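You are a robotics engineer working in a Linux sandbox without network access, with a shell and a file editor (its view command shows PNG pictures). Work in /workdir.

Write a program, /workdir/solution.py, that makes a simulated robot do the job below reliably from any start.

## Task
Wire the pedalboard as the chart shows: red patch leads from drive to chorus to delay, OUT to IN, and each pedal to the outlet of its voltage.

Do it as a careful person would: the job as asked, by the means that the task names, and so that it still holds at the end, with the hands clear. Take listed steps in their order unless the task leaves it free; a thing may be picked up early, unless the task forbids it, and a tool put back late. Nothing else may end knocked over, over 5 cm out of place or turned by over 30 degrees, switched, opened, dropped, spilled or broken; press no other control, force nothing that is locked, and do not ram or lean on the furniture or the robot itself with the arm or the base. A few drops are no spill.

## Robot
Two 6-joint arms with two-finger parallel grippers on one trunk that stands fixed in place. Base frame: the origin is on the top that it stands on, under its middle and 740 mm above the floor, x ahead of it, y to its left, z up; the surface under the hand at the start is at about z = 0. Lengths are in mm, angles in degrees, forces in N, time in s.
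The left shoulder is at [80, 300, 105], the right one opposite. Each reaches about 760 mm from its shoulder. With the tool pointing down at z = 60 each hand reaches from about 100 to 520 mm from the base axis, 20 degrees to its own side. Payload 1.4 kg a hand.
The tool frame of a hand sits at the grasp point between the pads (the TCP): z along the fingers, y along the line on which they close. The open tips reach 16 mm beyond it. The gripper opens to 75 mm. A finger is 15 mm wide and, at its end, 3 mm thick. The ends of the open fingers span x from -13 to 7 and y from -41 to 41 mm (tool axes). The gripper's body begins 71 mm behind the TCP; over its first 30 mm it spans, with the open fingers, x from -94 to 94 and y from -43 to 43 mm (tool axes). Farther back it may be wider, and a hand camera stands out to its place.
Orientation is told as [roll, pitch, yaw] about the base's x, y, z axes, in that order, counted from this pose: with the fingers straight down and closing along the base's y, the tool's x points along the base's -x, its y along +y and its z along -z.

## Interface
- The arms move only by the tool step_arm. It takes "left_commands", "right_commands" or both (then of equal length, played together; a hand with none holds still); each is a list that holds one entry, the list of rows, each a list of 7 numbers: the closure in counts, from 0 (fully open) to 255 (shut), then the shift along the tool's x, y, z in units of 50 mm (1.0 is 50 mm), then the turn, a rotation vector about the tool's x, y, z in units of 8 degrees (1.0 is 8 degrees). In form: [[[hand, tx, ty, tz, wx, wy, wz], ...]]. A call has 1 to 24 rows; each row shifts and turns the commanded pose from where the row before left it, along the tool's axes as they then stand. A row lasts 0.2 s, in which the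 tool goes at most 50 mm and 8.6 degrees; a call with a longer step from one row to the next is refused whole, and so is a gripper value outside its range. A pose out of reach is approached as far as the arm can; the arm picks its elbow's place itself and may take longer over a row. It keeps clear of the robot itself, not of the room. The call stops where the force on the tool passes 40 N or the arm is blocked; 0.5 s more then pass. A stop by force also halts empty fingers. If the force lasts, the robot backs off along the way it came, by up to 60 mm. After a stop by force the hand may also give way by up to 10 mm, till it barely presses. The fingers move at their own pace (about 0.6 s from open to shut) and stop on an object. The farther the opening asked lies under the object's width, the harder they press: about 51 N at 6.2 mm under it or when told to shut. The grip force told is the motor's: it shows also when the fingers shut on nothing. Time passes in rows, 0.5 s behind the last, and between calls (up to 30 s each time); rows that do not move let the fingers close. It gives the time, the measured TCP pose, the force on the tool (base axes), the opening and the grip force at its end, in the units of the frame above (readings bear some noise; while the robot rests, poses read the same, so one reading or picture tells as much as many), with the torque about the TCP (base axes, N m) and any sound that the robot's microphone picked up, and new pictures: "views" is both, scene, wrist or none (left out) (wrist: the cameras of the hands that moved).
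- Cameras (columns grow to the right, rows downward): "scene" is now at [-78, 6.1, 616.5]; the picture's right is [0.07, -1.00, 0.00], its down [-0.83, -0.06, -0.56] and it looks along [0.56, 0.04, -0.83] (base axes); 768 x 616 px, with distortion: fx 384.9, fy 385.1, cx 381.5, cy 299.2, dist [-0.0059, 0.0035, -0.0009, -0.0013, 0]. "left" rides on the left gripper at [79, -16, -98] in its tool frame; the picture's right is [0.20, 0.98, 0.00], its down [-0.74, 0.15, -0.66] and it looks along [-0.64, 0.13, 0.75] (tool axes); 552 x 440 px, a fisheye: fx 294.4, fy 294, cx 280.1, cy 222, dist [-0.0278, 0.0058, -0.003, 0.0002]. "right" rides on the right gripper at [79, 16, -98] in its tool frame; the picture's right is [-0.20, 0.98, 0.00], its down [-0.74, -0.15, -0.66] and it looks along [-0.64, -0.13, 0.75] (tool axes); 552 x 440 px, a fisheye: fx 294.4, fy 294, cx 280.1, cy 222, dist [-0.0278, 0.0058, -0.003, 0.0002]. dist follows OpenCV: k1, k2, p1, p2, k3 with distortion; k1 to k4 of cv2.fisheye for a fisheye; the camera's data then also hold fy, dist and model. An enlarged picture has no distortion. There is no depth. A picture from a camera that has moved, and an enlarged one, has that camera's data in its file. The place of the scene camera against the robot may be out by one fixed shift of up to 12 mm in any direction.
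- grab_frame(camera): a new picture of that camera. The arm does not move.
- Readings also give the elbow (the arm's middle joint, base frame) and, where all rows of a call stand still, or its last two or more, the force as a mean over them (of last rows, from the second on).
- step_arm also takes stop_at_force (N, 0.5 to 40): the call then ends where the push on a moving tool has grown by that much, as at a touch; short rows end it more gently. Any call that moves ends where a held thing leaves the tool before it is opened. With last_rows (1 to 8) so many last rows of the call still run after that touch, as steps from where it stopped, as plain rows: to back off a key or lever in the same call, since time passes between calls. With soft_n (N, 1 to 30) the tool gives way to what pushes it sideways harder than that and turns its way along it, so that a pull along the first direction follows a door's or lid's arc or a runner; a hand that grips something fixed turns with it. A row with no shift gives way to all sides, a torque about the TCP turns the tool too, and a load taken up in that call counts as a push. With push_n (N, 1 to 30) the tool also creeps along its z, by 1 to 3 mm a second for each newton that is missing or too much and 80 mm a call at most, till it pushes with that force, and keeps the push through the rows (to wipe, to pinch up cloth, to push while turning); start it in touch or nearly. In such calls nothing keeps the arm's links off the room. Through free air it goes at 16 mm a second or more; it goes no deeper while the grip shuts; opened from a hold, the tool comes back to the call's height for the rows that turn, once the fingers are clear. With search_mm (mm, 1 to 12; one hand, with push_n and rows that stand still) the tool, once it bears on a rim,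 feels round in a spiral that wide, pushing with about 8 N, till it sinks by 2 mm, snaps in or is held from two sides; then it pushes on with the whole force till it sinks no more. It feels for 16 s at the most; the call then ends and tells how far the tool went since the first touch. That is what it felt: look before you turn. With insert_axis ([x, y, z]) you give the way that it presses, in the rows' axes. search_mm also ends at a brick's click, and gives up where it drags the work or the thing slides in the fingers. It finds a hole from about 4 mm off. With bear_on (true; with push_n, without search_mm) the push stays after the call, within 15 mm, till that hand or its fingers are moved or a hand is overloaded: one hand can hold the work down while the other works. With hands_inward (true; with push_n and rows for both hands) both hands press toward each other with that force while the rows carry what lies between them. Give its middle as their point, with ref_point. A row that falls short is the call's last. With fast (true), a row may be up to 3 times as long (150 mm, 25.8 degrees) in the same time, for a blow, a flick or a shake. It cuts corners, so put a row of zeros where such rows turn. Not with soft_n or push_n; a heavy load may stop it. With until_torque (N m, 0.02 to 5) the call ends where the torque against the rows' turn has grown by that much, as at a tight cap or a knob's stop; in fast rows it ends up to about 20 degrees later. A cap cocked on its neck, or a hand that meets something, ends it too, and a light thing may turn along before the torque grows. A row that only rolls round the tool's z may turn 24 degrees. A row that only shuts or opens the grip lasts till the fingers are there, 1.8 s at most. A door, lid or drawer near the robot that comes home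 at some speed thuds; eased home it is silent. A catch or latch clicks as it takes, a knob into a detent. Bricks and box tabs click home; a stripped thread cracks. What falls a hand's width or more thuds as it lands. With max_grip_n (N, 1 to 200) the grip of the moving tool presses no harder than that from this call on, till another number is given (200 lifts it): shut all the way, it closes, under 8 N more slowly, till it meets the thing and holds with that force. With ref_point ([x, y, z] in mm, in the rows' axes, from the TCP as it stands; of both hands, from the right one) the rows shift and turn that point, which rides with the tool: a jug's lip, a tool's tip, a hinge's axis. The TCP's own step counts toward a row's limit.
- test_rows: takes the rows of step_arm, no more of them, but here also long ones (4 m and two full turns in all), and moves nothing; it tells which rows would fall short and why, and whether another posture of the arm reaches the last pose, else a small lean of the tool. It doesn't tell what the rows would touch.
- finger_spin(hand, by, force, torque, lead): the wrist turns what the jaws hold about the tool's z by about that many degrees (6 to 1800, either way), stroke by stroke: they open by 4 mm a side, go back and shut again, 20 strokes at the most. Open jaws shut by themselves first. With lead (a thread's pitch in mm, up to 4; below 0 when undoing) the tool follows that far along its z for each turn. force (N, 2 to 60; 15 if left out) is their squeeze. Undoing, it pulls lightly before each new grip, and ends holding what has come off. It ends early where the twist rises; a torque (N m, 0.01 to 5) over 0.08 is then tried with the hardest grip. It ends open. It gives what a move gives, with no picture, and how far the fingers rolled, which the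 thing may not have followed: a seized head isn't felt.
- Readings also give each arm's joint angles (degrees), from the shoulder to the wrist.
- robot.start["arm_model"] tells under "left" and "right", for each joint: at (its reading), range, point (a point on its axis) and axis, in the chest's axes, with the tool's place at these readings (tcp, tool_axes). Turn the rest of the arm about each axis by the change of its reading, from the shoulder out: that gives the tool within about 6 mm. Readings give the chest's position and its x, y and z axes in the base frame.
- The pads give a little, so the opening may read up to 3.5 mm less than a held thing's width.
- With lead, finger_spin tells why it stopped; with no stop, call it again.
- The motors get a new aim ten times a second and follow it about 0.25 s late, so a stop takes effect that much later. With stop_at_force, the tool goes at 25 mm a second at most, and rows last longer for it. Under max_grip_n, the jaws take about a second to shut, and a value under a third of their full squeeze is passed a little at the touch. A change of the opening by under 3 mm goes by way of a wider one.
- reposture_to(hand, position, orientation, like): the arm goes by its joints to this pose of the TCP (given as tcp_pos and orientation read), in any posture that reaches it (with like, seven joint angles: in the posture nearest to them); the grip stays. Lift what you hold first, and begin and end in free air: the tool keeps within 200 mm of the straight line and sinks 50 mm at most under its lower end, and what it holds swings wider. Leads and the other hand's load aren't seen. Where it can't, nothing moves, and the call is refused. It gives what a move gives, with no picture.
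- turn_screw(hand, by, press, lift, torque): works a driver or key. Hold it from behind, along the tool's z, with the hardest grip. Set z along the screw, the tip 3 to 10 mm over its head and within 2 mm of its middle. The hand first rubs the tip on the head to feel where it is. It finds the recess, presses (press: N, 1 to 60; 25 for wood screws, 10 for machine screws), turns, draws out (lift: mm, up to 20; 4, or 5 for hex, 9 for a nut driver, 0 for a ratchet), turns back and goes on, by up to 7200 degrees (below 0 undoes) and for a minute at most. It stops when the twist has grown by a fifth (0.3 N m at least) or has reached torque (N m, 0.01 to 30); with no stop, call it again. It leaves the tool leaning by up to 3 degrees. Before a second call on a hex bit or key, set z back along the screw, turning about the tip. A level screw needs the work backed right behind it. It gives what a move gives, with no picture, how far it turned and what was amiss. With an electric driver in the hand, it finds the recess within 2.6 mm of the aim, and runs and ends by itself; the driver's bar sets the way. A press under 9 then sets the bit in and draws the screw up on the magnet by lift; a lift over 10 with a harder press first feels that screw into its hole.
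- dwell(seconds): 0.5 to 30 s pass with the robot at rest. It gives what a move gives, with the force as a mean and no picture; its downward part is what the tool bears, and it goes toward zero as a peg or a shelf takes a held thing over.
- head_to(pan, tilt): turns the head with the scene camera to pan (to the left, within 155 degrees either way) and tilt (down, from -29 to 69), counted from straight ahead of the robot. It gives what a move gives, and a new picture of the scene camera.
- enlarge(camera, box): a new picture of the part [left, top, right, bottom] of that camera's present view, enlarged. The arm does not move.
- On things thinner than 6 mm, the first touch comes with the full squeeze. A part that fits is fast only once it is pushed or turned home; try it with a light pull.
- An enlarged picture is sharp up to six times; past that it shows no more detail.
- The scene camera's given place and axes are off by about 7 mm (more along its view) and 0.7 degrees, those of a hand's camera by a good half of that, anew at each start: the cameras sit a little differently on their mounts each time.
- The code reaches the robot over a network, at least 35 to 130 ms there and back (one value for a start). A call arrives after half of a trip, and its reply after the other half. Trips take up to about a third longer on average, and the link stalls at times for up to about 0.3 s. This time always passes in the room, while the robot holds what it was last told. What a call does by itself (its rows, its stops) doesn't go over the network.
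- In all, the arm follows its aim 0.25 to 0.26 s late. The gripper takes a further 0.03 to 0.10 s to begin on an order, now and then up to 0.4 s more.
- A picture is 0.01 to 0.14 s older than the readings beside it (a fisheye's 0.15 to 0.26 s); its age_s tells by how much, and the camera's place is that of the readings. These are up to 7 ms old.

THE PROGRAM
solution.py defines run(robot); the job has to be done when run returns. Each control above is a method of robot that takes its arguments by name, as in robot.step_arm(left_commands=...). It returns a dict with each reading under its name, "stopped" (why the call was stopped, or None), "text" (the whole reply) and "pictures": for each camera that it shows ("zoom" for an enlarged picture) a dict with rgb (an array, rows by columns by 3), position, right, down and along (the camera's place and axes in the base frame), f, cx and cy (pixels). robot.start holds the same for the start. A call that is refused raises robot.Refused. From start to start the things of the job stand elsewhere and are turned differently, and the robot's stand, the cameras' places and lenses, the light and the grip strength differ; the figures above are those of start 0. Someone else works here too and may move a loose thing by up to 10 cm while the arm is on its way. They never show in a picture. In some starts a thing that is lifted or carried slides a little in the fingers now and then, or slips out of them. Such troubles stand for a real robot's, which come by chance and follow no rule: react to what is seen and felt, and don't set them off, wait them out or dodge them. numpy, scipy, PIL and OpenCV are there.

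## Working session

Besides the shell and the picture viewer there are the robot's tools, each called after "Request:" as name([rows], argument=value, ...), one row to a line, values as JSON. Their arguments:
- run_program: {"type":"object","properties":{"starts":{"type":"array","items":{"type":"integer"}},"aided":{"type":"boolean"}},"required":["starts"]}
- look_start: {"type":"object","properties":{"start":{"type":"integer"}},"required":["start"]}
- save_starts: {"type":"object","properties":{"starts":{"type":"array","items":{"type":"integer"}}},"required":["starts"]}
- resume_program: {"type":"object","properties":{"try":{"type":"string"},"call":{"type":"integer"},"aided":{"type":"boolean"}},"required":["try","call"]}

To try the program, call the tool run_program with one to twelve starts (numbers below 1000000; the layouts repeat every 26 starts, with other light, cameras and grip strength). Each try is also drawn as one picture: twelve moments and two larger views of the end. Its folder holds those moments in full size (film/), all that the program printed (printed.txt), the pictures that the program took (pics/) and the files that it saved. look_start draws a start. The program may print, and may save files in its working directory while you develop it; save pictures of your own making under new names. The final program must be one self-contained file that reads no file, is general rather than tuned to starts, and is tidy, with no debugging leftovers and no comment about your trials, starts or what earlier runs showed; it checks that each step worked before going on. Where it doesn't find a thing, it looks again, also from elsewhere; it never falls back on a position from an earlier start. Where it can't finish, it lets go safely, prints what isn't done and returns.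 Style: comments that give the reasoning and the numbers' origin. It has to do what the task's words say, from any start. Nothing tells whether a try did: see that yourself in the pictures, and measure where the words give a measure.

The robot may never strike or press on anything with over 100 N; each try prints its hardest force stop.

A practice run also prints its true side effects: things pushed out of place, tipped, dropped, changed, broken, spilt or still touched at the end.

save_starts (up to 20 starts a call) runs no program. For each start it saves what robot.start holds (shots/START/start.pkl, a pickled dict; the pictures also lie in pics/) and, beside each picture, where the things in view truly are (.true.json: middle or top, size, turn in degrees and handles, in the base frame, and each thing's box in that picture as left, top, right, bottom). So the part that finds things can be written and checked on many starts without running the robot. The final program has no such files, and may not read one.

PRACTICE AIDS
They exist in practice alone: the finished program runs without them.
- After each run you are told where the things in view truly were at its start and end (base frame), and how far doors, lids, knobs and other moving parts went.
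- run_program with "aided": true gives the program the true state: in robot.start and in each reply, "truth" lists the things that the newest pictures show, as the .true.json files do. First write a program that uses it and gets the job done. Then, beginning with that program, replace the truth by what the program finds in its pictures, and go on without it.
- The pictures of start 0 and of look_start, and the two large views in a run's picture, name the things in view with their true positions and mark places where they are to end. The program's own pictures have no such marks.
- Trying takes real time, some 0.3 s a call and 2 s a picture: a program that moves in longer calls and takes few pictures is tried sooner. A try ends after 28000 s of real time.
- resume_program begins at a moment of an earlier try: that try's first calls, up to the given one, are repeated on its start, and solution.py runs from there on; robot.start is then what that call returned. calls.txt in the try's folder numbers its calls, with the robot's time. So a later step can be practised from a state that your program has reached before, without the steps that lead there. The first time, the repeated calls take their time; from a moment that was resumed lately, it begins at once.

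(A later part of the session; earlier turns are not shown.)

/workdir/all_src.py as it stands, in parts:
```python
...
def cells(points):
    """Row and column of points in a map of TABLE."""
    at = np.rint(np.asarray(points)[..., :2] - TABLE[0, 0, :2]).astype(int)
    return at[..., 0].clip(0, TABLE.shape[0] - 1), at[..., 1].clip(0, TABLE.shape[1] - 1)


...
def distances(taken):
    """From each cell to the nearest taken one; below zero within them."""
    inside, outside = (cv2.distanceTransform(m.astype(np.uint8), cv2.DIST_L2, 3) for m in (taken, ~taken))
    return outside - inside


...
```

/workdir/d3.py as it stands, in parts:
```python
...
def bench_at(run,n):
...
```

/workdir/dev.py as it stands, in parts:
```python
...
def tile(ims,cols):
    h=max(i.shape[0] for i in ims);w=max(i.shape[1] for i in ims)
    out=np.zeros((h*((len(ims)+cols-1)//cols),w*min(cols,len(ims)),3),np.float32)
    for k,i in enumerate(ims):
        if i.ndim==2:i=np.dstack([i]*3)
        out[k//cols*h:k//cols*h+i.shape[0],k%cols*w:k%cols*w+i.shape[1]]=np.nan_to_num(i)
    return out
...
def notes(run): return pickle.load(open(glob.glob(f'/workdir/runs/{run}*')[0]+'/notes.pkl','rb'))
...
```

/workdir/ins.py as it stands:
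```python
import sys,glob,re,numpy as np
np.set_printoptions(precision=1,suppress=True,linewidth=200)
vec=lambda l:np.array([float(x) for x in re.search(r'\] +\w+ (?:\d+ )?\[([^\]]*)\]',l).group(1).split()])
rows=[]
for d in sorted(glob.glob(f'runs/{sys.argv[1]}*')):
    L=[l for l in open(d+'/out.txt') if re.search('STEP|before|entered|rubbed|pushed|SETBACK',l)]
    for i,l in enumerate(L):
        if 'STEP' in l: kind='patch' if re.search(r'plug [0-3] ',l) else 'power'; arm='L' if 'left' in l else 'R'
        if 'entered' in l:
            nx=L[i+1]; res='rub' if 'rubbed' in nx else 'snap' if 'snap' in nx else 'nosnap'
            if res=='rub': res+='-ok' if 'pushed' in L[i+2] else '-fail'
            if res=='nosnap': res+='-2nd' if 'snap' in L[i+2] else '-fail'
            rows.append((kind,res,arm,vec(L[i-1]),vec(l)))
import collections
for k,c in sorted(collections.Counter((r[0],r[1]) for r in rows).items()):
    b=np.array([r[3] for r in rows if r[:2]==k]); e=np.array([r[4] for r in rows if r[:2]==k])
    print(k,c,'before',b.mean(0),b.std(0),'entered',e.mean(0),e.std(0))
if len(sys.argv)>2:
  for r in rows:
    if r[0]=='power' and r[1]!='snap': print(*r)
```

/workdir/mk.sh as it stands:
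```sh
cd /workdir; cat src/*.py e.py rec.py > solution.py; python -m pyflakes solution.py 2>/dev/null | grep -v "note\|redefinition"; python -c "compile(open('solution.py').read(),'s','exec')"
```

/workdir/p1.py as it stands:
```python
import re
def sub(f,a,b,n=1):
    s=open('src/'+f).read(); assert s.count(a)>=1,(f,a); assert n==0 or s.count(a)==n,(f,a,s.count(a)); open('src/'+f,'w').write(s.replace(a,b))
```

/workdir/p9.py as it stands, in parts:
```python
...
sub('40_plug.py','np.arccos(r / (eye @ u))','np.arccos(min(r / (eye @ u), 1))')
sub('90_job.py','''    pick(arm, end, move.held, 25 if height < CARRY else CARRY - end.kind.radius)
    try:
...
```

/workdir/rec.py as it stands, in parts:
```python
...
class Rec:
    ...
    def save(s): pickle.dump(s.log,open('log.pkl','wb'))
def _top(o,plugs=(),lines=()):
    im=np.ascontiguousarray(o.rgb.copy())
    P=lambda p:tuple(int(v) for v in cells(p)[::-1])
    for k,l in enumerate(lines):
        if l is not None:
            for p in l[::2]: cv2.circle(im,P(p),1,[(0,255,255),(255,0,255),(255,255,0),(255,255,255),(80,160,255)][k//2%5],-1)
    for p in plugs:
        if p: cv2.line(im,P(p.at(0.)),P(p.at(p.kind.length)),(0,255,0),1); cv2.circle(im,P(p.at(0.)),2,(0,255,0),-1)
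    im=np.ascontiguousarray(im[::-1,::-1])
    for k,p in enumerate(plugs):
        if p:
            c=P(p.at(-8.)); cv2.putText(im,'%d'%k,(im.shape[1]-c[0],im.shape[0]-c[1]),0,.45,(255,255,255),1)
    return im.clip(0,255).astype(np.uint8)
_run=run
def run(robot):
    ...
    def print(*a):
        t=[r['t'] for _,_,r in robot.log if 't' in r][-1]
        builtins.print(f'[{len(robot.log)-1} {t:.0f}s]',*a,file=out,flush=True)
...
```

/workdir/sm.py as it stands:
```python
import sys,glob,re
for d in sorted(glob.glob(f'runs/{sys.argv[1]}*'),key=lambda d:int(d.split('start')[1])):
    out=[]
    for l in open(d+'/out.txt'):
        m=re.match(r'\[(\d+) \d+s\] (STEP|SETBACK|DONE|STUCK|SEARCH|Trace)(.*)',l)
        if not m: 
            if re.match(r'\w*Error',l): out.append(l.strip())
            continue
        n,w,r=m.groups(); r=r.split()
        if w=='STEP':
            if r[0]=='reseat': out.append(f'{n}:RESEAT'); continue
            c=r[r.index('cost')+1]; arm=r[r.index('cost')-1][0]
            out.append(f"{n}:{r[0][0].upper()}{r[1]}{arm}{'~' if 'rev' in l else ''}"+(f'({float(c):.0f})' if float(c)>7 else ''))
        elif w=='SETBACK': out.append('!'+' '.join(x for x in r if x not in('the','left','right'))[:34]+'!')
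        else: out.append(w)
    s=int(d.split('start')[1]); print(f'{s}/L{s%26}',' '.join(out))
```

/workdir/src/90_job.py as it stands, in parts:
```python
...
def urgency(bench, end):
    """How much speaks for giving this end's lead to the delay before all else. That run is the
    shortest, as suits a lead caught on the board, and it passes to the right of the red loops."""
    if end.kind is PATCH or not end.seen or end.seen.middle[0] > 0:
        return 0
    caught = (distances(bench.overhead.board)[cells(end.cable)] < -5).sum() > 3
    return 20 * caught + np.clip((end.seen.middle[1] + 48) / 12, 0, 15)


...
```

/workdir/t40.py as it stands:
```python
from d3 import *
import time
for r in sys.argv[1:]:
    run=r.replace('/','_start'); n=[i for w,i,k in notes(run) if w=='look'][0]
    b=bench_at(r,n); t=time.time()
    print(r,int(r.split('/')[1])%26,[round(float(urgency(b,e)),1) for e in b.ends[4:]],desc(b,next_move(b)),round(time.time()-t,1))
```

```bash
cd /workdir && cat > t41.py <<'E'
from d3 import *
exec(open('rec.py').read().split('def _top')[1].split('_run=run')[0].join(['def _top','']))
ims=[]
for r in sys.argv[1:]:
    run=r.replace('/','_start'); n=[i for w,i,k in notes(run) if w=='look'][0]
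    b=bench_at(r,n); D=distances(b.overhead.board)
    d=[(round(float(D[cells(e.cable)].min())),len(e.cable)) for e in b.ends[4:] if e.seen]
    print(r,int(r.split('/')[1])%26,d)
    if min(d)[0]<8:
        im=_top(b.overhead,[e.seen for e in b.ends],[e.cable for e in b.ends])[200:430,350:800].copy(); cv2.putText(im,str(int(r.split('/')[1])%26),(5,20),0,.7,(255,255,255),2); ims.append(im)
save(tile(ims,3))
E
python t41.py 019/10{4,5,6,7,8,9} 019/11{0,1,2,3} 020/11{4,5,6,7,8,9} 020/12{0,1,2,3}
```

```text
019/104 0 [(110, 104), (110, 104), (9, 104), (9, 104), (37, 105), (37, 105)]
019/105 1 [(25, 105), (25, 105), (103, 105), (103, 105), (28, 103), (28, 103)]
019/106 2 [(74, 104), (74, 104), (88, 104), (88, 104), (-11, 103), (-11, 103)]
019/107 3 [(112, 105), (112, 105), (7, 104), (7, 104), (-3, 31), (8, 7)]
019/108 4 [(65, 105), (65, 105), (35, 104), (35, 104), (2, 8), (42, 94)]
019/109 5 [(65, 107), (65, 107), (20, 104), (20, 104), (19, 106), (19, 106)]
019/110 6 [(44, 104), (44, 104), (-14, 104), (-14, 104), (72, 105), (72, 105)]
019/111 7 [(71, 104), (71, 104), (59, 105), (59, 105), (-13, 107), (-13, 107)]
019/112 8 [(55, 104), (55, 104), (23, 103), (23, 103), (66, 107), (66, 107)]
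019/113 9 [(32, 105), (32, 105), (-85, 99), (-10, 61), (69, 104), (69, 104)]
020/114 10 [(97, 104), (97, 104), (66, 105), (66, 105), (1, 42), (1, 28)]
020/115 11 [(121, 105), (121, 105), (13, 106), (13, 106), (44, 104), (44, 104)]
020/116 12 [(39, 104), (39, 104), (76, 105), (76, 105), (76, 104), (76, 104)]
020/117 13 [(25, 105), (25, 105), (55, 104), (55, 104), (69, 104), (69, 104)]
020/118 14 [(100, 99), (137, 47), (-15, 104), (-15, 104), (121, 104), (121, 104)]
020/119 15 [(34, 104), (34, 104), (-23, 103), (-23, 103), (103, 104), (103, 104)]
020/120 16 [(74, 104), (74, 104), (20, 106), (20, 106), (1, 46), (1, 16)]
020/121 17 [(46, 105), (46, 105), (15, 104), (15, 104), (30, 107), (30, 107)]
020/122 18 [(-11, 106), (-11, 106), (39, 104), (39, 104), (56, 104), (56, 104)]
020/123 19 [(32, 105), (32, 105), (-17, 107), (-17, 107), (21, 105), (21, 105)]
```

View /workdir/v/a.png

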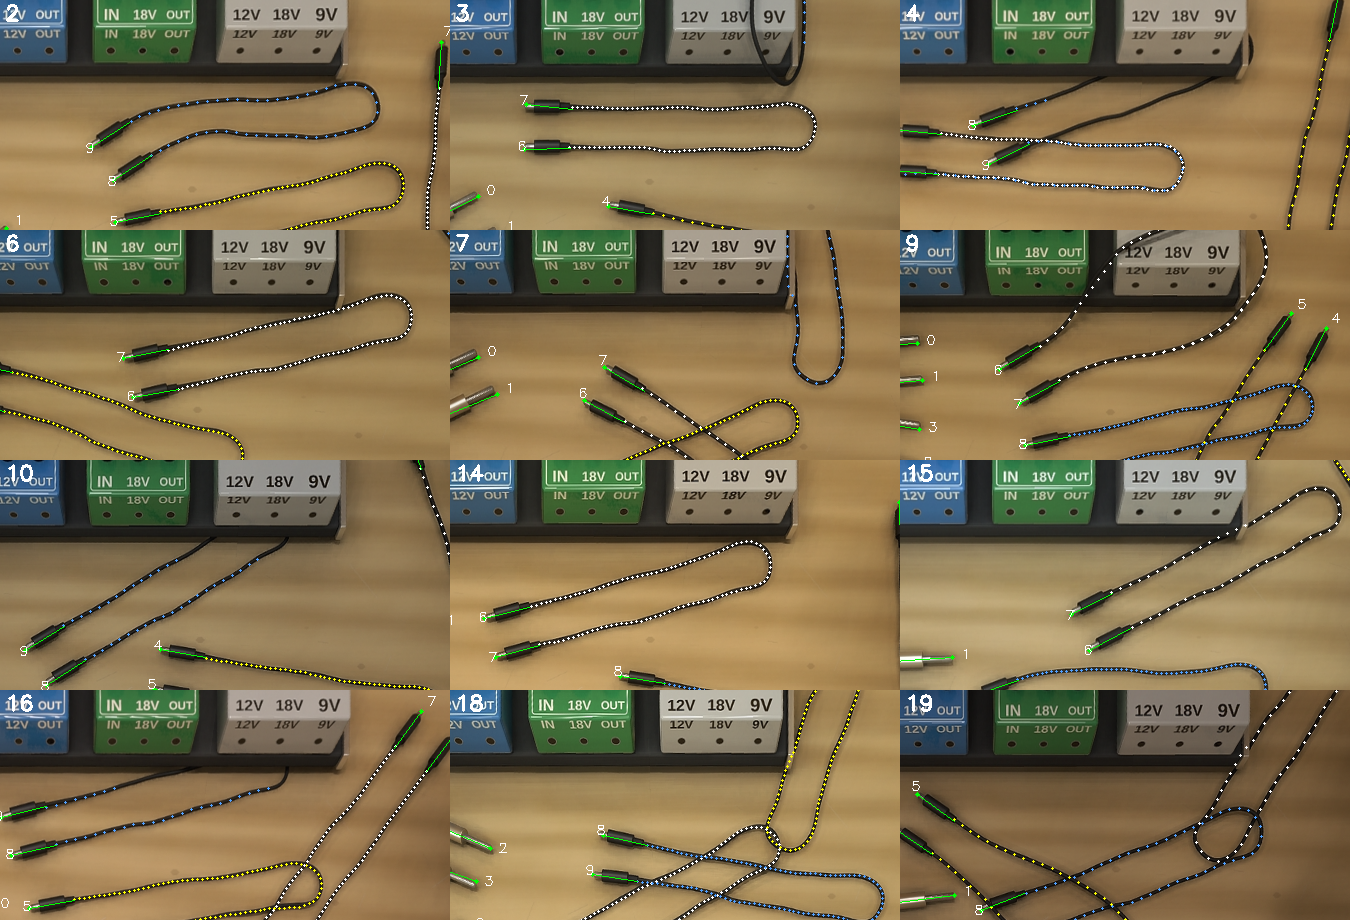

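```bash
cd /workdir && python - <<'E'
from p1 import sub
sub('90_job.py','''    caught = (distances(bench.overhead.board)[cells(end.cable)] < -5).sum() > 3
''','''    outside = distances(bench.overhead.board)[cells(end.cable)]
    caught = outside[-1] < 7 or outside.min() < -30           # its trace ends at the board, or runs well into it
''')
E
sh mk.sh; python t40.py 019/10{6,8} 019/11{0,3} 020/11{4,8,9} 020/120
```

```text
019/106 2 [0.0, 0.0, 0.0, 0.0, 0.5, 2.3] ('carry', 9, [-54.0, -20.0], 123, 'l', 4.9, ([-70.0, 10.0], 100), '') 0.4
019/108 4 [0.0, 0.0, 10.3, 10.0, 23.6, 2.5] ('carry', 8, [-37.0, -5.0], 110, 'l', 7.1, ([-145.0, -5.0], 100), '') 0.2
019/110 6 [13.1, 12.4, 0.0, 0.0, 0.0, 0.0] ('plug', 5, [-57.0, 101.0], 78, 'l', 2.5, ('supply', 1), '') 0.1
019/113 9 [0.0, 0.0, 21.6, 20.0, 0.0, 0.0] ('carry', 6, [-47.0, -29.0], 120, 'l', 5.0, ([-70.0, 10.0], 100), '') 0.4
020/114 10 [0.0, 0.0, 0.0, 0.0, 26.0, 27.8] ('plug', 9, [-98.0, 45.0], 121, 'r', 3.9, ('supply', 1), '') 0.1
020/118 14 [0.0, 0.0, 6.8, 5.9, 0.0, 0.0] ('plug', 6, [-72.0, 33.0], 104, 'r', 1.6, ('supply', 1), '') 0.1
020/119 15 [0.0, 0.0, 0.0, 0.0, 2.4, 3.5] ('plug', 9, [-147.0, -6.0], 109, 'r', 2.0, ('supply', 1), '') 0.1
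020/120 16 [6.4, 7.2, 0.0, 0.0, 28.7, 29.5] ('carry', 9, [-41.0, 66.0], 103, 'l', 5.8, ([-115.0, 145.0], 100), '') 0.2
```

Request:
run_program(starts=[124,125,126,127,128,129,130,131,132,133])

```text
start 124: the program ran to its end; ended at 1052 s after 763 calls; force stops 0; side effects: none; picture: runs/021_start124/film.png
truly, at the start (base frame, mm): red patch lead middle [249.0, 328.0, 3.0]; patch plug middle [269.0, 225.0, 7.0], turned -5.0 degrees; patch plug middle [229.0, 225.0, 7.0], turned -39.0 degrees; red patch lead middle [292.0, 190.0, 3.0]; patch plug middle [323.0, 99.0, 7.0], turned 8.0 degrees; patch plug middle [286.0, 84.0, 7.0], turned -150.0 degrees; black power lead middle [292.0, -190.0, 3.0]; black power plug middle [229.0, -45.0, 6.0], turned 176.0 degrees; black power plug middle [271.0, -48.0, 6.0], turned -33.0 degrees; black power lead middle [299.0, -175.0, 4.0]; black power plug middle [304.0, -22.0, 5.0], turned -10.0 degrees; black power plug middle [343.0, -33.0, 5.0], turned -11.0 degrees; black power lead middle [322.0, -367.0, 2.0]; black power plug middle [455.0, -296.0, 6.0], turned -62.0 degrees; black power plug middle [469.0, -334.0, 6.0], turned -59.0 degrees; pedalboard middle [461.0, -2.0, 40.0], turned -90.0 degrees
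truly, at the end (base frame, mm): red patch lead middle [283.0, 122.0, 21.0]; patch plug middle [383.0, 153.0, 40.0], turned -88.0 degrees; patch plug middle [384.0, 95.0, 40.0], turned -84.0 degrees; red patch lead middle [288.0, 22.0, 21.0]; patch plug middle [384.0, 35.0, 40.0], turned -87.0 degrees; patch plug middle [384.0, -23.0, 40.0], turned -74.0 degrees; black power lead middle [318.0, 106.0, 46.0]; black power plug middle [244.0, 81.0, 10.0], turned -14.0 degrees; black power plug middle [364.0, 67.0, 15.0], turned -126.0 degrees; black power lead middle [277.0, -23.0, 19.0]; black power plug middle [370.0, 179.0, 36.0], turned -46.0 degrees; black power plug middle [378.0, -181.0, 40.0], turned 76.0 degrees; black power lead middle [269.0, -186.0, 16.0]; black power plug middle [296.0, 21.0, 12.0], turned -86.0 degrees; black power plug middle [380.0, -217.0, 40.0], turned -21.0 degrees; pedalboard middle [461.0, -2.0, 40.0], turned -90.0 degrees

start 125: the program ran to its end; ended at 780 s after 605 calls; force stops 0; side effects: none; picture: runs/021_start125/film.png
truly, at the start (base frame, mm): red patch lead middle [157.0, 244.0, 3.0]; patch plug middle [235.0, 174.0, 7.0], turned -9.0 degrees; patch plug middle [203.0, 150.0, 7.0], turned -16.0 degrees; red patch lead middle [311.0, 268.0, 3.0]; patch plug middle [354.0, 173.0, 7.0], turned -33.0 degrees; patch plug middle [315.0, 164.0, 7.0], turned -41.0 degrees; black power lead middle [200.0, -131.0, 2.0]; black power plug middle [208.0, 19.0, 6.0], turned -3.0 degrees; black power plug middle [248.0, 11.0, 6.0], turned 0.0 degrees; black power lead middle [337.0, -171.0, 2.0]; black power plug middle [319.0, -21.0, 6.0], turned 7.0 degrees; black power plug middle [359.0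, -22.0, 6.0], turned 10.0 degrees; black power lead middle [378.0, -464.0, 2.0]; black power plug middle [483.0, -356.0, 6.0], turned -44.0 degrees; black power plug middle [508.0, -387.0, 6.0], turned -41.0 degrees; pedalboard middle [466.0, -7.0, 40.0], turned -89.0 degrees
truly, at the end (base frame, mm): red patch lead middle [288.0, -1.0, 26.0]; patch plug middle [388.0, 30.0, 40.0], turned -88.0 degrees; patch plug middle [389.0, -28.0, 40.0], turned -55.0 degrees; red patch lead middle [286.0, 117.0, 28.0]; patch plug middle [387.0, 148.0, 40.0], turned -88.0 degrees; patch plug middle [387.0, 90.0, 40.0], turned -66.0 degrees; black power lead middle [247.0, -97.0, 16.0]; black power plug middle [384.0, -58.0, 40.0], turned -39.0 degrees; black power plug middle [385.0, -185.0, 40.0], turned 20.0 degrees; black power lead middle [316.0, 0.0, 25.0]; black power plug middle [380.0, 178.0, 40.0], turned 94.0 degrees; black power plug middle [385.0, -150.0, 40.0], turned 90.0 degrees; black power lead middle [286.0, -88.0, 31.0]; black power plug middle [382.0, 60.0, 40.0], turned -89.0 degrees; black power plug middle [386.0, -222.0, 40.0], turned 80.0 degrees; pedalboard middle [466.0, -7.0, 40.0], turned -89.0 degrees

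start 126: the program ran to its end; ended at 588 s after 452 calls; force stops 0; side effects: none; picture: runs/021_start126/film.png
truly, at the start (base frame, mm): red patch lead middle [208.0, 376.0, 3.0]; patch plug middle [271.0, 293.0, 7.0], turned -20.0 degrees; patch plug middle [235.0, 275.0, 7.0], turned -28.0 degrees; red patch lead middle [344.0, 401.0, 3.0]; patch plug middle [360.0, 297.0, 7.0], turned -97.0 degrees; patch plug middle [320.0, 299.0, 7.0], turned -35.0 degrees; black power lead middle [261.0, 13.0, 2.0]; black power plug middle [190.0, 146.0, 6.0], turned 28.0 degrees; black power plug middle [228.0, 160.0, 6.0], turned 31.0 degrees; black power lead middle [366.0, 60.0, 2.0]; black power plug middle [298.0, 194.0, 6.0], turned 27.0 degrees; black power plug middle [336.0, 207.0, 6.0], turned 30.0 degrees; black power lead middle [446.0, -150.0, 2.0]; black power plug middle [600.0, -145.0, 6.0], turned -105.0 degrees; black power plug middle [585.0, -182.0, 6.0], turned -105.0 degrees; pedalboard middle [460.0, 143.0, 40.0], turned -90.0 degrees
truly, at the end (base frame, mm): red patch lead middle [281.0, 150.0, 27.0]; patch plug middle [383.0, 181.0, 40.0], turned -89.0 degrees; patch plug middle [383.0, 123.0, 40.0], turned 78.0 degrees; red patch lead middle [281.0, 268.0, 26.0]; patch plug middle [382.0, 299.0, 40.0], turned -89.0 degrees; patch plug middle [382.0, 241.0, 40.0], turned -74.0 degrees; black power lead middle [276.0, 123.0, 22.0]; black power plug middle [376.0, 329.0, 40.0], turned -86.0 degrees; black power plug middle [378.0, -71.0, 40.0], turned -89.0 degrees; black power lead middle [348.0, -1.0, 14.0]; black power plug middle [377.0, -35.0, 40.0], turned -95.0 degrees; black power plug middle [377.0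, 93.0, 40.0], turned -85.0 degrees; black power lead middle [265.0, 110.0, 23.0]; black power plug middle [376.0, 211.0, 40.0], turned 95.0 degrees; black power plug middle [377.0, 1.0, 40.0], turned -92.0 degrees; pedalboard middle [460.0, 143.0, 40.0], turned -90.0 degrees

start 127: the program ran to its end; ended at 612 s after 491 calls; force stops 0; side effects: none; picture: runs/021_start127/film.png
truly, at the start (base frame, mm): red patch lead middle [166.0, 256.0, 3.0]; patch plug middle [229.0, 173.0, 7.0], turned -20.0 degrees; patch plug middle [193.0, 156.0, 7.0], turned -28.0 degrees; red patch lead middle [357.0, 245.0, 3.0]; patch plug middle [346.0, 141.0, 7.0], turned -139.0 degrees; patch plug middle [308.0, 153.0, 7.0], turned -44.0 degrees; black power lead middle [216.0, -148.0, 2.0]; black power plug middle [228.0, 2.0, 6.0], turned -2.0 degrees; black power plug middle [267.0, -6.0, 6.0], turned 6.0 degrees; black power lead middle [355.0, -146.0, 2.0]; black power plug middle [307.0, -3.0, 6.0], turned 22.0 degrees; black power plug middle [346.0, 5.0, 6.0], turned 26.0 degrees; black power lead middle [315.0, -270.0, 3.0]; black power plug middle [452.0, -210.0, 6.0], turned -96.0 degrees; black power plug middle [464.0, -249.0, 6.0], turned -39.0 degrees; pedalboard middle [457.0, 74.0, 40.0], turned -90.0 degrees
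truly, at the end (base frame, mm): red patch lead middle [280.0, 81.0, 24.0]; patch plug middle [380.0, 111.0, 40.0], turned -89.0 degrees; patch plug middle [380.0, 53.0, 40.0], turned 74.0 degrees; red patch lead middle [279.0, 199.0, 26.0]; patch plug middle [380.0, 229.0, 40.0], turned -89.0 degrees; patch plug middle [380.0, 171.0, 40.0], turned 51.0 degrees; black power lead middle [273.0, 60.0, 24.0]; black power plug middle [374.0, 259.0, 40.0], turned -87.0 degrees; black power plug middle [375.0, -140.0, 40.0], turned -87.0 degrees; black power lead middle [242.0, 17.0, 16.0]; black power plug middle [374.0, 141.0, 40.0], turned -90.0 degrees; black power plug middle [375.0, -69.0, 40.0], turned -96.0 degrees; black power lead middle [240.0, -38.0, 18.0]; black power plug middle [374.0, 23.0, 40.0], turned -87.0 degrees; black power plug middle [375.0, -105.0, 40.0], turned -100.0 degrees; pedalboard middle [457.0, 74.0, 40.0], turned -90.0 degrees

start 128: the program ran to its end; ended at 640 s after 510 calls; force stops 0; side effects: none; picture: runs/021_start128/film.png
truly, at the start (base frame, mm): red patch lead middle [261.0, 323.0, 3.0]; patch plug middle [254.0, 218.0, 7.0], turned -61.0 degrees; patch plug middle [215.0, 229.0, 7.0], turned -69.0 degrees; red patch lead middle [320.0, 280.0, 3.0]; patch plug middle [338.0, 177.0, 7.0], turned -47.0 degrees; patch plug middle [298.0, 178.0, 7.0], turned -55.0 degrees; black power lead middle [321.0, -52.0, 3.0]; black power plug middle [320.0, 100.0, 5.0], turned -10.0 degrees; black power plug middle [360.0, 92.0, 5.0], turned -10.0 degrees; black power lead middle [217.0, -120.0, 2.0]; black power plug middle [276.0, 18.0, 6.0], turned -21.0 degrees; black power plug middle [314.0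, -4.0, 6.0], turned -170.0 degrees; black power lead middle [423.0, -189.0, 14.0]; black power plug middle [562.0, -227.0, 5.0], turned -99.0 degrees; black power plug middle [550.0, -271.0, 5.0], turned -115.0 degrees; pedalboard middle [460.0, 60.0, 40.0], turned -89.0 degrees
truly, at the end (base frame, mm): red patch lead middle [282.0, 184.0, 25.0]; patch plug middle [381.0, 216.0, 40.0], turned 84.0 degrees; patch plug middle [382.0, 158.0, 40.0], turned 76.0 degrees; red patch lead middle [282.0, 67.0, 25.0]; patch plug middle [383.0, 98.0, 40.0], turned -88.0 degrees; patch plug middle [384.0, 40.0, 40.0], turned 73.0 degrees; black power lead middle [263.0, -36.0, 23.0]; black power plug middle [378.0, 9.0, 40.0], turned -88.0 degrees; black power plug middle [379.0, -118.0, 40.0], turned -85.0 degrees; black power lead middle [275.0, 46.0, 23.0]; black power plug middle [375.0, 245.0, 40.0], turned -57.0 degrees; black power plug middle [380.0, -154.0, 40.0], turned -85.0 degrees; black power lead middle [263.0, 4.0, 27.0]; black power plug middle [376.0, 127.0, 40.0], turned 89.0 degrees; black power plug middle [379.0, -82.0, 40.0], turned 83.0 degrees; pedalboard middle [460.0, 60.0, 40.0], turned -89.0 degrees

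start 129: the program ran to its end; ended at 1012 s after 796 calls; force stops 1, the hardest at 40 N; side effects: none; picture: runs/021_start129/film.png
truly, at the start (base frame, mm): red patch lead middle [236.0, 230.0, 3.0]; patch plug middle [237.0, 126.0, 7.0], turned -56.0 degrees; patch plug middle [198.0, 133.0, 7.0], turned -64.0 degrees; red patch lead middle [298.0, 306.0, 3.0]; patch plug middle [347.0, 213.0, 7.0], turned -30.0 degrees; patch plug middle [308.0, 202.0, 7.0], turned -37.0 degrees; black power lead middle [288.0, -26.0, 2.0]; black power plug middle [289.0, 113.0, 6.0], turned 19.0 degrees; black power plug middle [328.0, 121.0, 6.0], turned 19.0 degrees; black power lead middle [339.0, -162.0, 2.0]; black power plug middle [321.0, -13.0, 6.0], turned 9.0 degrees; black power plug middle [361.0, -13.0, 6.0], turned 10.0 degrees; black power lead middle [252.0, -344.0, 2.0]; black power plug middle [400.0, -312.0, 6.0], turned -78.0 degrees; black power plug middle [403.0, -352.0, 6.0], turned -75.0 degrees; pedalboard middle [460.0, -6.0, 40.0], turned -90.0 degrees
truly, at the end (base frame, mm): red patch lead middle [289.0, 33.0, 32.0]; patch plug middle [382.0, 32.0, 40.0], turned -89.0 degrees; patch plug middle [382.0, -25.0, 40.0], turned 76.0 degrees; red patch lead middle [280.0, 120.0, 28.0]; patch plug middle [382.0, 150.0, 40.0], turned -88.0 degrees; patch plug middle [382.0, 93.0, 40.0], turned -76.0 degrees; black power lead middle [271.0, -152.0, 22.0]; black power plug middle [376.0, -56.0, 40.0], turned 69.0 degrees; black power plug middle [377.0, -184.0, 40.0], turned 79.0 degrees; black power lead middle [297.0, -116.0, 31.0]; black power plug middle [376.0, -148.0, 40.0], turned -87.0 degrees; black power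 plug middle [376.0, 62.0, 41.0], turned -88.0 degrees; black power lead middle [305.0, -25.0, 26.0]; black power plug middle [375.0, 180.0, 40.0], turned -88.0 degrees; black power plug middle [377.0, -219.0, 40.0], turned -91.0 degrees; steel rule middle [170.0, 590.0, 201.0], turned 8.0 degrees

start 130: the program ran to its end; ended at 823 s after 613 calls; force stops 0; side effects: none; picture: runs/021_start130/film.png
truly, at the start (base frame, mm): red patch lead middle [158.0, 316.0, 3.0]; patch plug middle [229.0, 239.0, 7.0], turned -14.0 degrees; patch plug middle [195.0, 218.0, 7.0], turned -22.0 degrees; red patch lead middle [331.0, 256.0, 3.0]; patch plug middle [349.0, 153.0, 7.0], turned -47.0 degrees; patch plug middle [309.0, 154.0, 7.0], turned -55.0 degrees; black power lead middle [218.0, -146.0, 2.0]; black power plug middle [221.0, 5.0, 6.0], turned -1.0 degrees; black power plug middle [261.0, -1.0, 6.0], turned 2.0 degrees; black power lead middle [339.0, -130.0, 2.0]; black power plug middle [314.0, 11.0, 6.0], turned 24.0 degrees; black power plug middle [352.0, 23.0, 6.0], turned 24.0 degrees; black power lead middle [467.0, -275.0, 2.0]; black power plug middle [597.0, -199.0, 6.0], turned -60.0 degrees; black power plug middle [612.0, -236.0, 6.0], turned -56.0 degrees; pedalboard middle [458.0, 83.0, 40.0], turned -90.0 degrees
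truly, at the end (base frame, mm): red patch lead middle [279.0, 209.0, 26.0]; patch plug middle [380.0, 239.0, 40.0], turned -89.0 degrees; patch plug middle [380.0, 181.0, 40.0], turned 83.0 degrees; red patch lead middle [279.0, 91.0, 26.0]; patch plug middle [380.0, 121.0, 40.0], turned -88.0 degrees; patch plug middle [381.0, 63.0, 40.0], turned 81.0 degrees; black power lead middle [274.0, 70.0, 21.0]; black power plug middle [374.0, 269.0, 40.0], turned -81.0 degrees; black power plug middle [375.0, -131.0, 40.0], turned -86.0 degrees; black power lead middle [348.0, -80.0, 16.0]; black power plug middle [374.0, 33.0, 40.0], turned 74.0 degrees; black power plug middle [375.0, -95.0, 40.0], turned -89.0 degrees; black power lead middle [261.0, 56.0, 21.0]; black power plug middle [374.0, 151.0, 40.0], turned -91.0 degrees; black power plug middle [375.0, -59.0, 40.0], turned -66.0 degrees; pedalboard middle [458.0, 83.0, 40.0], turned -90.0 degrees

start 131: the program ran to its end; ended at 503 s after 409 calls; force stops 0; side effects: none; picture: runs/021_start131/film.png
truly, at the start (base frame, mm): red patch lead middle [180.0, 204.0, 3.0]; patch plug middle [220.0, 107.0, 7.0], turned -34.0 degrees; patch plug middle [181.0, 100.0, 7.0], turned -42.0 degrees; red patch lead middle [346.0, 268.0, 3.0]; patch plug middle [348.0, 163.0, 7.0], turned -56.0 degrees; patch plug middle [308.0, 170.0, 7.0], turned -64.0 degrees; black power lead middle [250.0, -223.0, 4.0]; black power plug middle [226.0, -73.0, 6.0], turned 3.0 degrees; black power plug middle [266.0, -75.0, 5.0], turned 3.0 degrees; black power lead middle [321.0, -199.0, 2.0]; black power plug middle [313.0, -48.0, 6.0], turned 3.0 degrees; black power plug middle [352.0,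 -52.0, 6.0], turned 9.0 degrees; black power lead middle [271.0, -328.0, 3.0]; black power plug middle [420.0, -300.0, 6.0], turned -85.0 degrees; black power plug middle [422.0, -340.0, 6.0], turned -60.0 degrees; pedalboard middle [463.0, -12.0, 40.0], turned -89.0 degrees
truly, at the end (base frame, mm): red patch lead middle [285.0, -6.0, 26.0]; patch plug middle [386.0, 25.0, 40.0], turned -88.0 degrees; patch plug middle [386.0, -33.0, 40.0], turned 86.0 degrees; red patch lead middle [283.0, 112.0, 26.0]; patch plug middle [384.0, 143.0, 40.0], turned -88.0 degrees; patch plug middle [385.0, 85.0, 40.0], turned -73.0 degrees; black power lead middle [278.0, -29.0, 24.0]; black power plug middle [377.0, 173.0, 40.0], turned -89.0 degrees; black power plug middle [383.0, -227.0, 40.0], turned 80.0 degrees; black power lead middle [299.0, -184.0, 15.0]; black power plug middle [381.0, -63.0, 40.0], turned -24.0 degrees; black power plug middle [382.0, -191.0, 40.0], turned -82.0 degrees; black power lead middle [263.0, -53.0, 23.0]; black power plug middle [379.0, 55.0, 40.0], turned 80.0 degrees; black power plug middle [382.0, -155.0, 40.0], turned 93.0 degrees; pedalboard middle [463.0, -12.0, 40.0], turned -89.0 degrees

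start 132: the program ran to its end; ended at 594 s after 453 calls; force stops 0; side effects: none; picture: runs/021_start132/film.png
truly, at the start (base frame, mm): red patch lead middle [184.0, 208.0, 3.0]; patch plug middle [263.0, 139.0, 7.0], turned -8.0 degrees; patch plug middle [231.0, 114.0, 7.0], turned -16.0 degrees; red patch lead middle [329.0, 259.0, 3.0]; patch plug middle [355.0, 157.0, 7.0], turned -43.0 degrees; patch plug middle [315.0, 155.0, 7.0], turned -51.0 degrees; black power lead middle [277.0, -196.0, 2.0]; black power plug middle [226.0, -54.0, 6.0], turned 20.0 degrees; black power plug middle [265.0, -46.0, 6.0], turned 23.0 degrees; black power lead middle [367.0, -169.0, 2.0]; black power plug middle [314.0, -39.0, 6.0], turned 39.0 degrees; black power plug middle [348.0, -18.0, 6.0], turned 40.0 degrees; black power lead middle [267.0, -360.0, 2.0]; black power plug middle [417.0, -348.0, 6.0], turned -86.0 degrees; black power plug middle [415.0, -388.0, 6.0], turned -83.0 degrees; pedalboard middle [471.0, 3.0, 40.0], turned -90.0 degrees
truly, at the end (base frame, mm): red patch lead middle [293.0, 11.0, 25.0]; patch plug middle [394.0, 41.0, 40.0], turned -89.0 degrees; patch plug middle [394.0, -17.0, 40.0], turned -80.0 degrees; red patch lead middle [293.0, 129.0, 26.0]; patch plug middle [394.0, 159.0, 40.0], turned -89.0 degrees; patch plug middle [394.0, 101.0, 40.0], turned 63.0 degrees; black power lead middle [286.0, -9.0, 23.0]; black power plug middle [388.0, 189.0, 40.0], turned -91.0 degrees; black power plug middle [387.0, -211.0, 40.0], turned -112.0 degrees; black power lead middle [298.0, -174.0, 13.0]; black power plug middle [388.0, -175.0, 40.0], turned -84.0 degrees; black power plug middle [388.0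, -47.0, 40.0], turned -79.0 degrees; black power lead middle [269.0, -36.0, 23.0]; black power plug middle [388.0, 71.0, 39.0], turned -74.0 degrees; black power plug middle [388.0, -139.0, 40.0], turned -91.0 degrees; pedalboard middle [471.0, 3.0, 40.0], turned -90.0 degrees

start 133: the program ran to its end; ended at 782 s after 571 calls; force stops 0; side effects: none; picture: runs/021_start133/film.png
truly, at the start (base frame, mm): red patch lead middle [266.0, 319.0, 3.0]; patch plug middle [275.0, 214.0, 7.0], turned -52.0 degrees; patch plug middle [235.0, 219.0, 7.0], turned -60.0 degrees; red patch lead middle [199.0, 187.0, 3.0]; patch plug middle [265.0, 105.0, 7.0], turned -18.0 degrees; patch plug middle [229.0, 87.0, 7.0], turned -26.0 degrees; black power lead middle [217.0, -224.0, 2.0]; black power plug middle [227.0, -74.0, 6.0], turned -4.0 degrees; black power plug middle [266.0, -82.0, 6.0], turned 0.0 degrees; black power lead middle [348.0, -148.0, 2.0]; black power plug middle [329.0, 2.0, 6.0], turned 7.0 degrees; black power plug middle [369.0, 1.0, 6.0], turned 10.0 degrees; black power lead middle [472.0, -224.0, 28.0]; black power plug middle [616.0, -242.0, 6.0], turned 53.0 degrees; black power plug middle [600.0, -279.0, 6.0], turned 65.0 degrees; pedalboard middle [465.0, 8.0, 40.0], turned -91.0 degrees
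truly, at the end (base frame, mm): red patch lead middle [289.0, 136.0, 25.0]; patch plug middle [390.0, 165.0, 40.0], turned -89.0 degrees; patch plug middle [390.0, 107.0, 40.0], turned 75.0 degrees; red patch lead middle [287.0, 18.0, 26.0]; patch plug middle [389.0, 47.0, 40.0], turned -90.0 degrees; patch plug middle [388.0, -11.0, 40.0], turned 59.0 degrees; black power lead middle [236.0, -110.0, 17.0]; black power plug middle [382.0, -41.0, 40.0], turned -85.0 degrees; black power plug middle [380.0, -169.0, 40.0], turned 99.0 degrees; black power lead middle [281.0, -4.0, 21.0]; black power plug middle [385.0, 195.0, 40.0], turned -95.0 degrees; black power plug middle [380.0, -205.0, 40.0], turned 84.0 degrees; black power lead middle [270.0, -31.0, 23.0]; black power plug middle [380.0, -133.0, 40.0], turned 89.0 degrees; black power plug middle [383.0, 77.0, 40.0], turned 90.0 degrees; pedalboard middle [466.0, 8.0, 40.0], turned -91.0 degrees
```

```bash
cd /workdir && python sm.py 021 && python ins.py 021 | tail -8; grep -h "light" runs/021*/out.txt | awk '{print $4,$5}' | sort -n | uniq -c | awk '{printf "%s/%s:%s  ",$2,$3,$1}'
```

```text
124/L20 45:P9r !hand feels 9.6 mm instead of 10.8! 61:T9r 78:P9r 109:P8r 138:T6r(12) 155:P1l 187:P0r 222:P3l(18) 256:P2l 289:P5r 321:C4r 341:P4l !came out ('delay', 1)! 371:P8r SEARCH 434:T6l(15) !hand feels 0.0 mm instead of 3.4! 451:P6r(14) !hand feels 7.5 mm instead of 10.8! SEARCH 495:P6r(17) !hand feels 8.2 mm instead of 10.8! 511:T6r(19) !arm was held back! !came out ('drive', 1)! 528:T4r(31) !hand feels 0.1 mm instead of 3.4! 542:T4r(30) 558:T4r(31) !hand feels 0.0 mm instead of 3.4! 572:T4r(33) 588:T4r(34) 603:C4r(17) 623:P4l(14) !hand camera doesn't find board whe! !came out ('delay', 1)! 683:RESEAT !hand feels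 7.3 mm instead of 10.8! 699:RESEAT !hand holds 0.0 mm instead of 10.8! 717:RESEAT !hand feels 8.0 mm instead of 10.8! 734:T8r(12) SEARCH STUCK
125/L21 43:P8r !hand feels 9.6 mm instead of 10.8! 59:C8l~ !hand feels 9.6 mm instead of 10.8! 75:T8r 92:P8r !hand feels 9.6 mm instead of 10.8! 108:C8l~(7) !hand feels 14.5 mm instead of 10.8! 124:T8r(8) 141:P8r 172:P9r 203:T7r(8) 218:C3r~(14) 239:P3l(8) 270:P2r 302:P1l(16) 333:P0l 362:P7r !grip is too near tip for plug to g! 388:P4r 418:C5r(8) 436:T5r(7) 453:P5l !hand feels 9.5 mm instead of 10.8! 469:P5l(7) 499:C6l~(19) 519:P6r(13) 551:T7r(10) 568:P7r DONE
126/L22 41:C9l~ 60:P8r 93:P9r 129:T7r(8) 146:P0l(9) 176:P1l 206:P3l(15) 236:P2l 269:P6r 297:C7r 318:P7l 350:P4r 386:C5r !hand feels 9.6 mm instead of 10.8! 400:C5r(13) 420:P5l DONE
127/L23 43:C1r~ 64:P1l 93:P0r 123:P2l 157:P3l 193:P9r 226:C8r 246:P8l 275:P7r 303:C6r 323:P6l !hand feels 9.3 mm instead of 10.8! 339:T6l 357:P6l 392:P5r 423:P4r !hand feels 9.6 mm instead of 10.8! 439:T4r 456:P4r DONE
128/L24 42:P7r(8) 74:P6r 103:T8l 121:P1l(10) 159:P0l 190:P3l 221:T2l 238:P2l 269:P9r !came out ('delay', 1)! 298:C8r 318:P8l 347:T6r(21) !hand feels 0.0 mm instead of 3.4! 361:T6r(27) !hand feels 0.2 mm instead of 3.4! 375:T6r(31) !hand feels 2.1 mm instead of 3.4! 390:P6r 426:P5r 459:C4r 478:P4r DONE
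129/L25 43:P5r 75:P4r 106:T9r(10) 123:P3l(8) !arm was stopped on its way down! 139:C3r~(12) 159:T3l(12) 176:P3l(12) 216:P2r 255:P0l(20) 286:P1l 320:P9r !hand feels 9.6 mm instead of 10.8! 338:P7r 367:C6r(7) 387:P6l 419:C9l~(13) 439:P8r 473:P9l !hand camera doesn't find board whe! !came out ('supply', 2)! 498:P7r SEARCH 536:T9r !hand feels 0.0 mm instead of 3.4! SEARCH 560:T9r(9) !arm was held back! SEARCH 587:P9r(8) !hand feels 9.5 mm instead of 10.8! SEARCH 611:T9r(11) !came out ('supply', 2)! SEARCH 634:T7l(11) !arm was held back! 654:T7l(9) !power cable isn't where it should ! 667:T7l(12) 684:T7l(13) 700:P7r(8) !hand feels 8.0 mm instead of 10.8! 717:P7r 748:C9r !hand feels 9.6 mm instead of 10.8! 764:P9r(10) DONE
130/L0 43:P2l 77:P3l 112:T1l(14) 128:P1l(14) 160:P0l 195:P9r 223:C8r 244:P8l !hand feels 9.6 mm instead of 10.8! 260:T8l 277:P8l 311:P7r 358:C6r(7) !hand feels 9.6 mm instead of 10.8! 372:T6r(13) 387:C6r(9) !hand feels 9.5 mm instead of 10.8! 401:C6r(15) !hand feels 9.6 mm instead of 10.8! 415:T6r(15) 430:T6r(10) 447:P6l !hand feels 9.5 mm instead of 10.8! 463:P6l 494:C5l~(7) 514:P5r 548:P4r !hand feels 9.4 mm instead of 10.8! 564:C4l~ !hand feels 9.6 mm instead of 10.8! 580:P4r DONE
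131/L1 43:P9r 74:P8r 104:P0l 135:P1r 166:P2l(17) 197:P3l 228:P4r 256:C5r 276:P5l !hand feels 9.6 mm instead of 10.8! 292:T5r 309:P5l 343:P7r 377:P6r DONE
132/L2 41:C7l~ 60:P6r 93:P7r 124:P3l 162:P2r 198:P1l(14) 229:P0l 260:P5r 289:C4r 309:P4l !hand feels 9.6 mm instead of 10.8! 325:T4r 342:P4l 373:P8r 406:P9r DONE
133/L3 40:T7r 55:T5r 72:P1l 102:P0r 140:P3l(16) 174:P2l 207:P5r 236:C4r !hand feels 9.6 mm instead of 10.8! 250:C4r(11) !hand feels 9.6 mm instead of 10.8! 264:T4r(13) !hand feels 0.8 mm instead of 3.4! 278:T4r(15) 293:C4r(13) 313:P4l 345:P7r 375:P6r 414:T8r 431:P8r !hand feels 9.6 mm instead of 10.8! 447:C8l~ 468:C8l~ 494:P8r 532:P9r DONE
('patch', 'nosnap-2nd') 5 before [-4.8 -0.1  1.3] [0.4 0.9 1.4] entered [1.6 0.3 5. ] [0.9 1.8 2.4]
('patch', 'snap') 35 before [-4.8  0.1  0.3] [1.4 0.6 1.2] entered [7.5 0.3 0.4] [2.  0.6 0.4]
('power', 'nosnap-2nd') 8 before [-4.8  0.7  1.3] [1.7 1.8 2.3] entered [3.7 1.5 3.5] [1.7 1.5 2.6]
('power', 'nosnap-fail') 5 before [-5.  -0.3 -0.1] [0.9 0.4 0.5] entered [ 2.3  0.3 -0.1] [3.1 1.5 1.8]
('power', 'snap') 54 before [-4.5  0.1  0.1] [1.7 0.5 0.5] entered [ 3.6 -0.1 -0.2] [1.1 0.7 0.7]
0.0/17.4:1  0.0/21.4:1  0.0/21.5:1  0.0/25.4:1  0.1/29.2:1  0.2/33.6:1  0.8/50.4:1  2.1/35.3:1  2.2/28.7:1  2.3/20.4:1  2.4/16.8:2  2.5/16.2:1  2.5/16.3:1  2.5/17.3:1  2.5/17.5:1  2.6/16.0:1  2.6/16.3:1  2.6/22.0:1  2.7/13.2:1  2.7/16.0:2  2.7/17.1:1  2.8/13.0:1  2.8/16.5:1  2.8/17.2:1  2.8/17.3:1  2.9/13.2:1  2.9/15.9:1  2.9/16.2:1  2.9/17.1:1  2.9/17.4:1  3.0/15.8:1  3.0/16.5:1  3.1/14.5:1  3.1/15.8:1  3.1/16.9:1  3.1/17.7:1  3.3/15.8:1  4.0/14.3:1  4.2/13.2:1  4.2/13.6:1  4.2/17.8:1  7.3/1.1:1  7.5/0.7:1  8.0/0.3:1  8.0/0.4:1  8.2/0.7:1  9.3/45.5:1  9.4/27.2:1  9.5/24.9:1  9.5/26.0:1  9.5/27.6:1  9.5/3.4:1  9.6/15.6:1  9.6/15.7:1  9.6/19.8:1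  9.6/21.0:1  9.6/23.5:2  9.6/25.4:1  9.6/25.6:1  9.6/26.5:1  9.6/26.6:1  9.6/26.9:1  9.6/27.1:1  9.6/27.2:1  9.6/27.3:1  9.6/28.9:1  9.6/30.8:1  9.6/45.1:1  9.7/11.8:1  9.7/13.9:1  9.7/14.4:1  9.7/17.6:1  9.7/22.5:1  9.7/23.9:1  9.7/24.1:1  9.7/24.9:1  9.7/25.1:1  9.7/25.3:1  9.7/26.4:1  9.7/26.6:1  9.7/27.3:1  9.7/28.1:1  9.7/28.5:1  9.7/31.9:1  9.7/44.8:1  9.7/8.9:1  9.8/10.3:1  9.8/18.5:1  9.8/18.8:1  9.8/21.9:1  9.8/22.4:1  9.8/22.6:1  9.8/23.2:1  9.8/23.7:1  9.8/25.5:1  9.8/25.6:1  9.8/27.1:1  9.8/27.4:1  9.8/28.1:1  9.8/29.3:1  9.8/29.7:1  9.8/30.7:1  9.9/10.8:1  9.9/11.2:1  9.9/12.3:1  9.9/12.5:1  9.9/12.9:1  9.9/14.5:1  9.9/22.4:1  9.9/23.2:1  9.9/28.4:1  9.9/8.6:1  10.0/10.7:1  10.0/12.5:1  10.0/13.1:1  10.0/13.8:1  10.0/14.0:1  10.0/14.8:1  10.0/17.7:1  10.0/23.5:1  10.0/25.4:1  10.0/9.6:1  10.1/10.7:1  10.1/13.3:2  10.1/13.9:2  10.1/14.2:1  10.1/15.0:1  10.1/17.5:1  10.1/19.8:1  10.1/20.4:1  10.1/7.3:1  10.1/9.4:1  10.2/10.9:1  10.2/13.2:1  10.2/26.1:1  10.2/8.4:1  10.3/10.4:1  10.3/11.4:1  10.3/13.4:1  10.3/8.6:1  10.3/9.3:1  10.4/8.5:1  10.7/8.1:1  11.0/0.1:2  11.1/0.1:1  11.3/0.1:1  11.3/0.5:1  11.4/0.0:2  11.5/0.1:1  11.5/1.6:1  11.7/0.1:1  12.6/14.2:1  12.7/14.5:1  12.7/15.3:1  12.8/12.3:1  12.8/13.1:1  12.9/12.7:1  12.9/13.5:1  12.9/14.0:1  12.9/14.5:1  12.9/14.8:1  12.9/15.7:1  13.0/13.6:1  13.0/13.7:2  13.0/14.0:2  13.0/14.6:1  13.0/14.8:1  13.0/15.3:1  13.0/16.0:1  13.1/10.0:1  13.1/12.5:1  13.1/13.4:1  13.1/14.8:1  13.1/16.2:1  13.1/9.4:1  13.2/10.2:1  13.2/12.1:1  13.2/12.2:1  13.2/12.4:1  13.2/13.0:1  13.2/13.9:1  13.2/8.8:1  13.2/9.0:1  13.2/9.4:1  13.3/12.5:1  13.3/14.6:1  13.3/8.2:1  13.3/8.6:1  13.3/9.1:1  13.3/9.4:1  13.4/9.2:1  13.4/9.8:1  14.5/0.1:1  
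```

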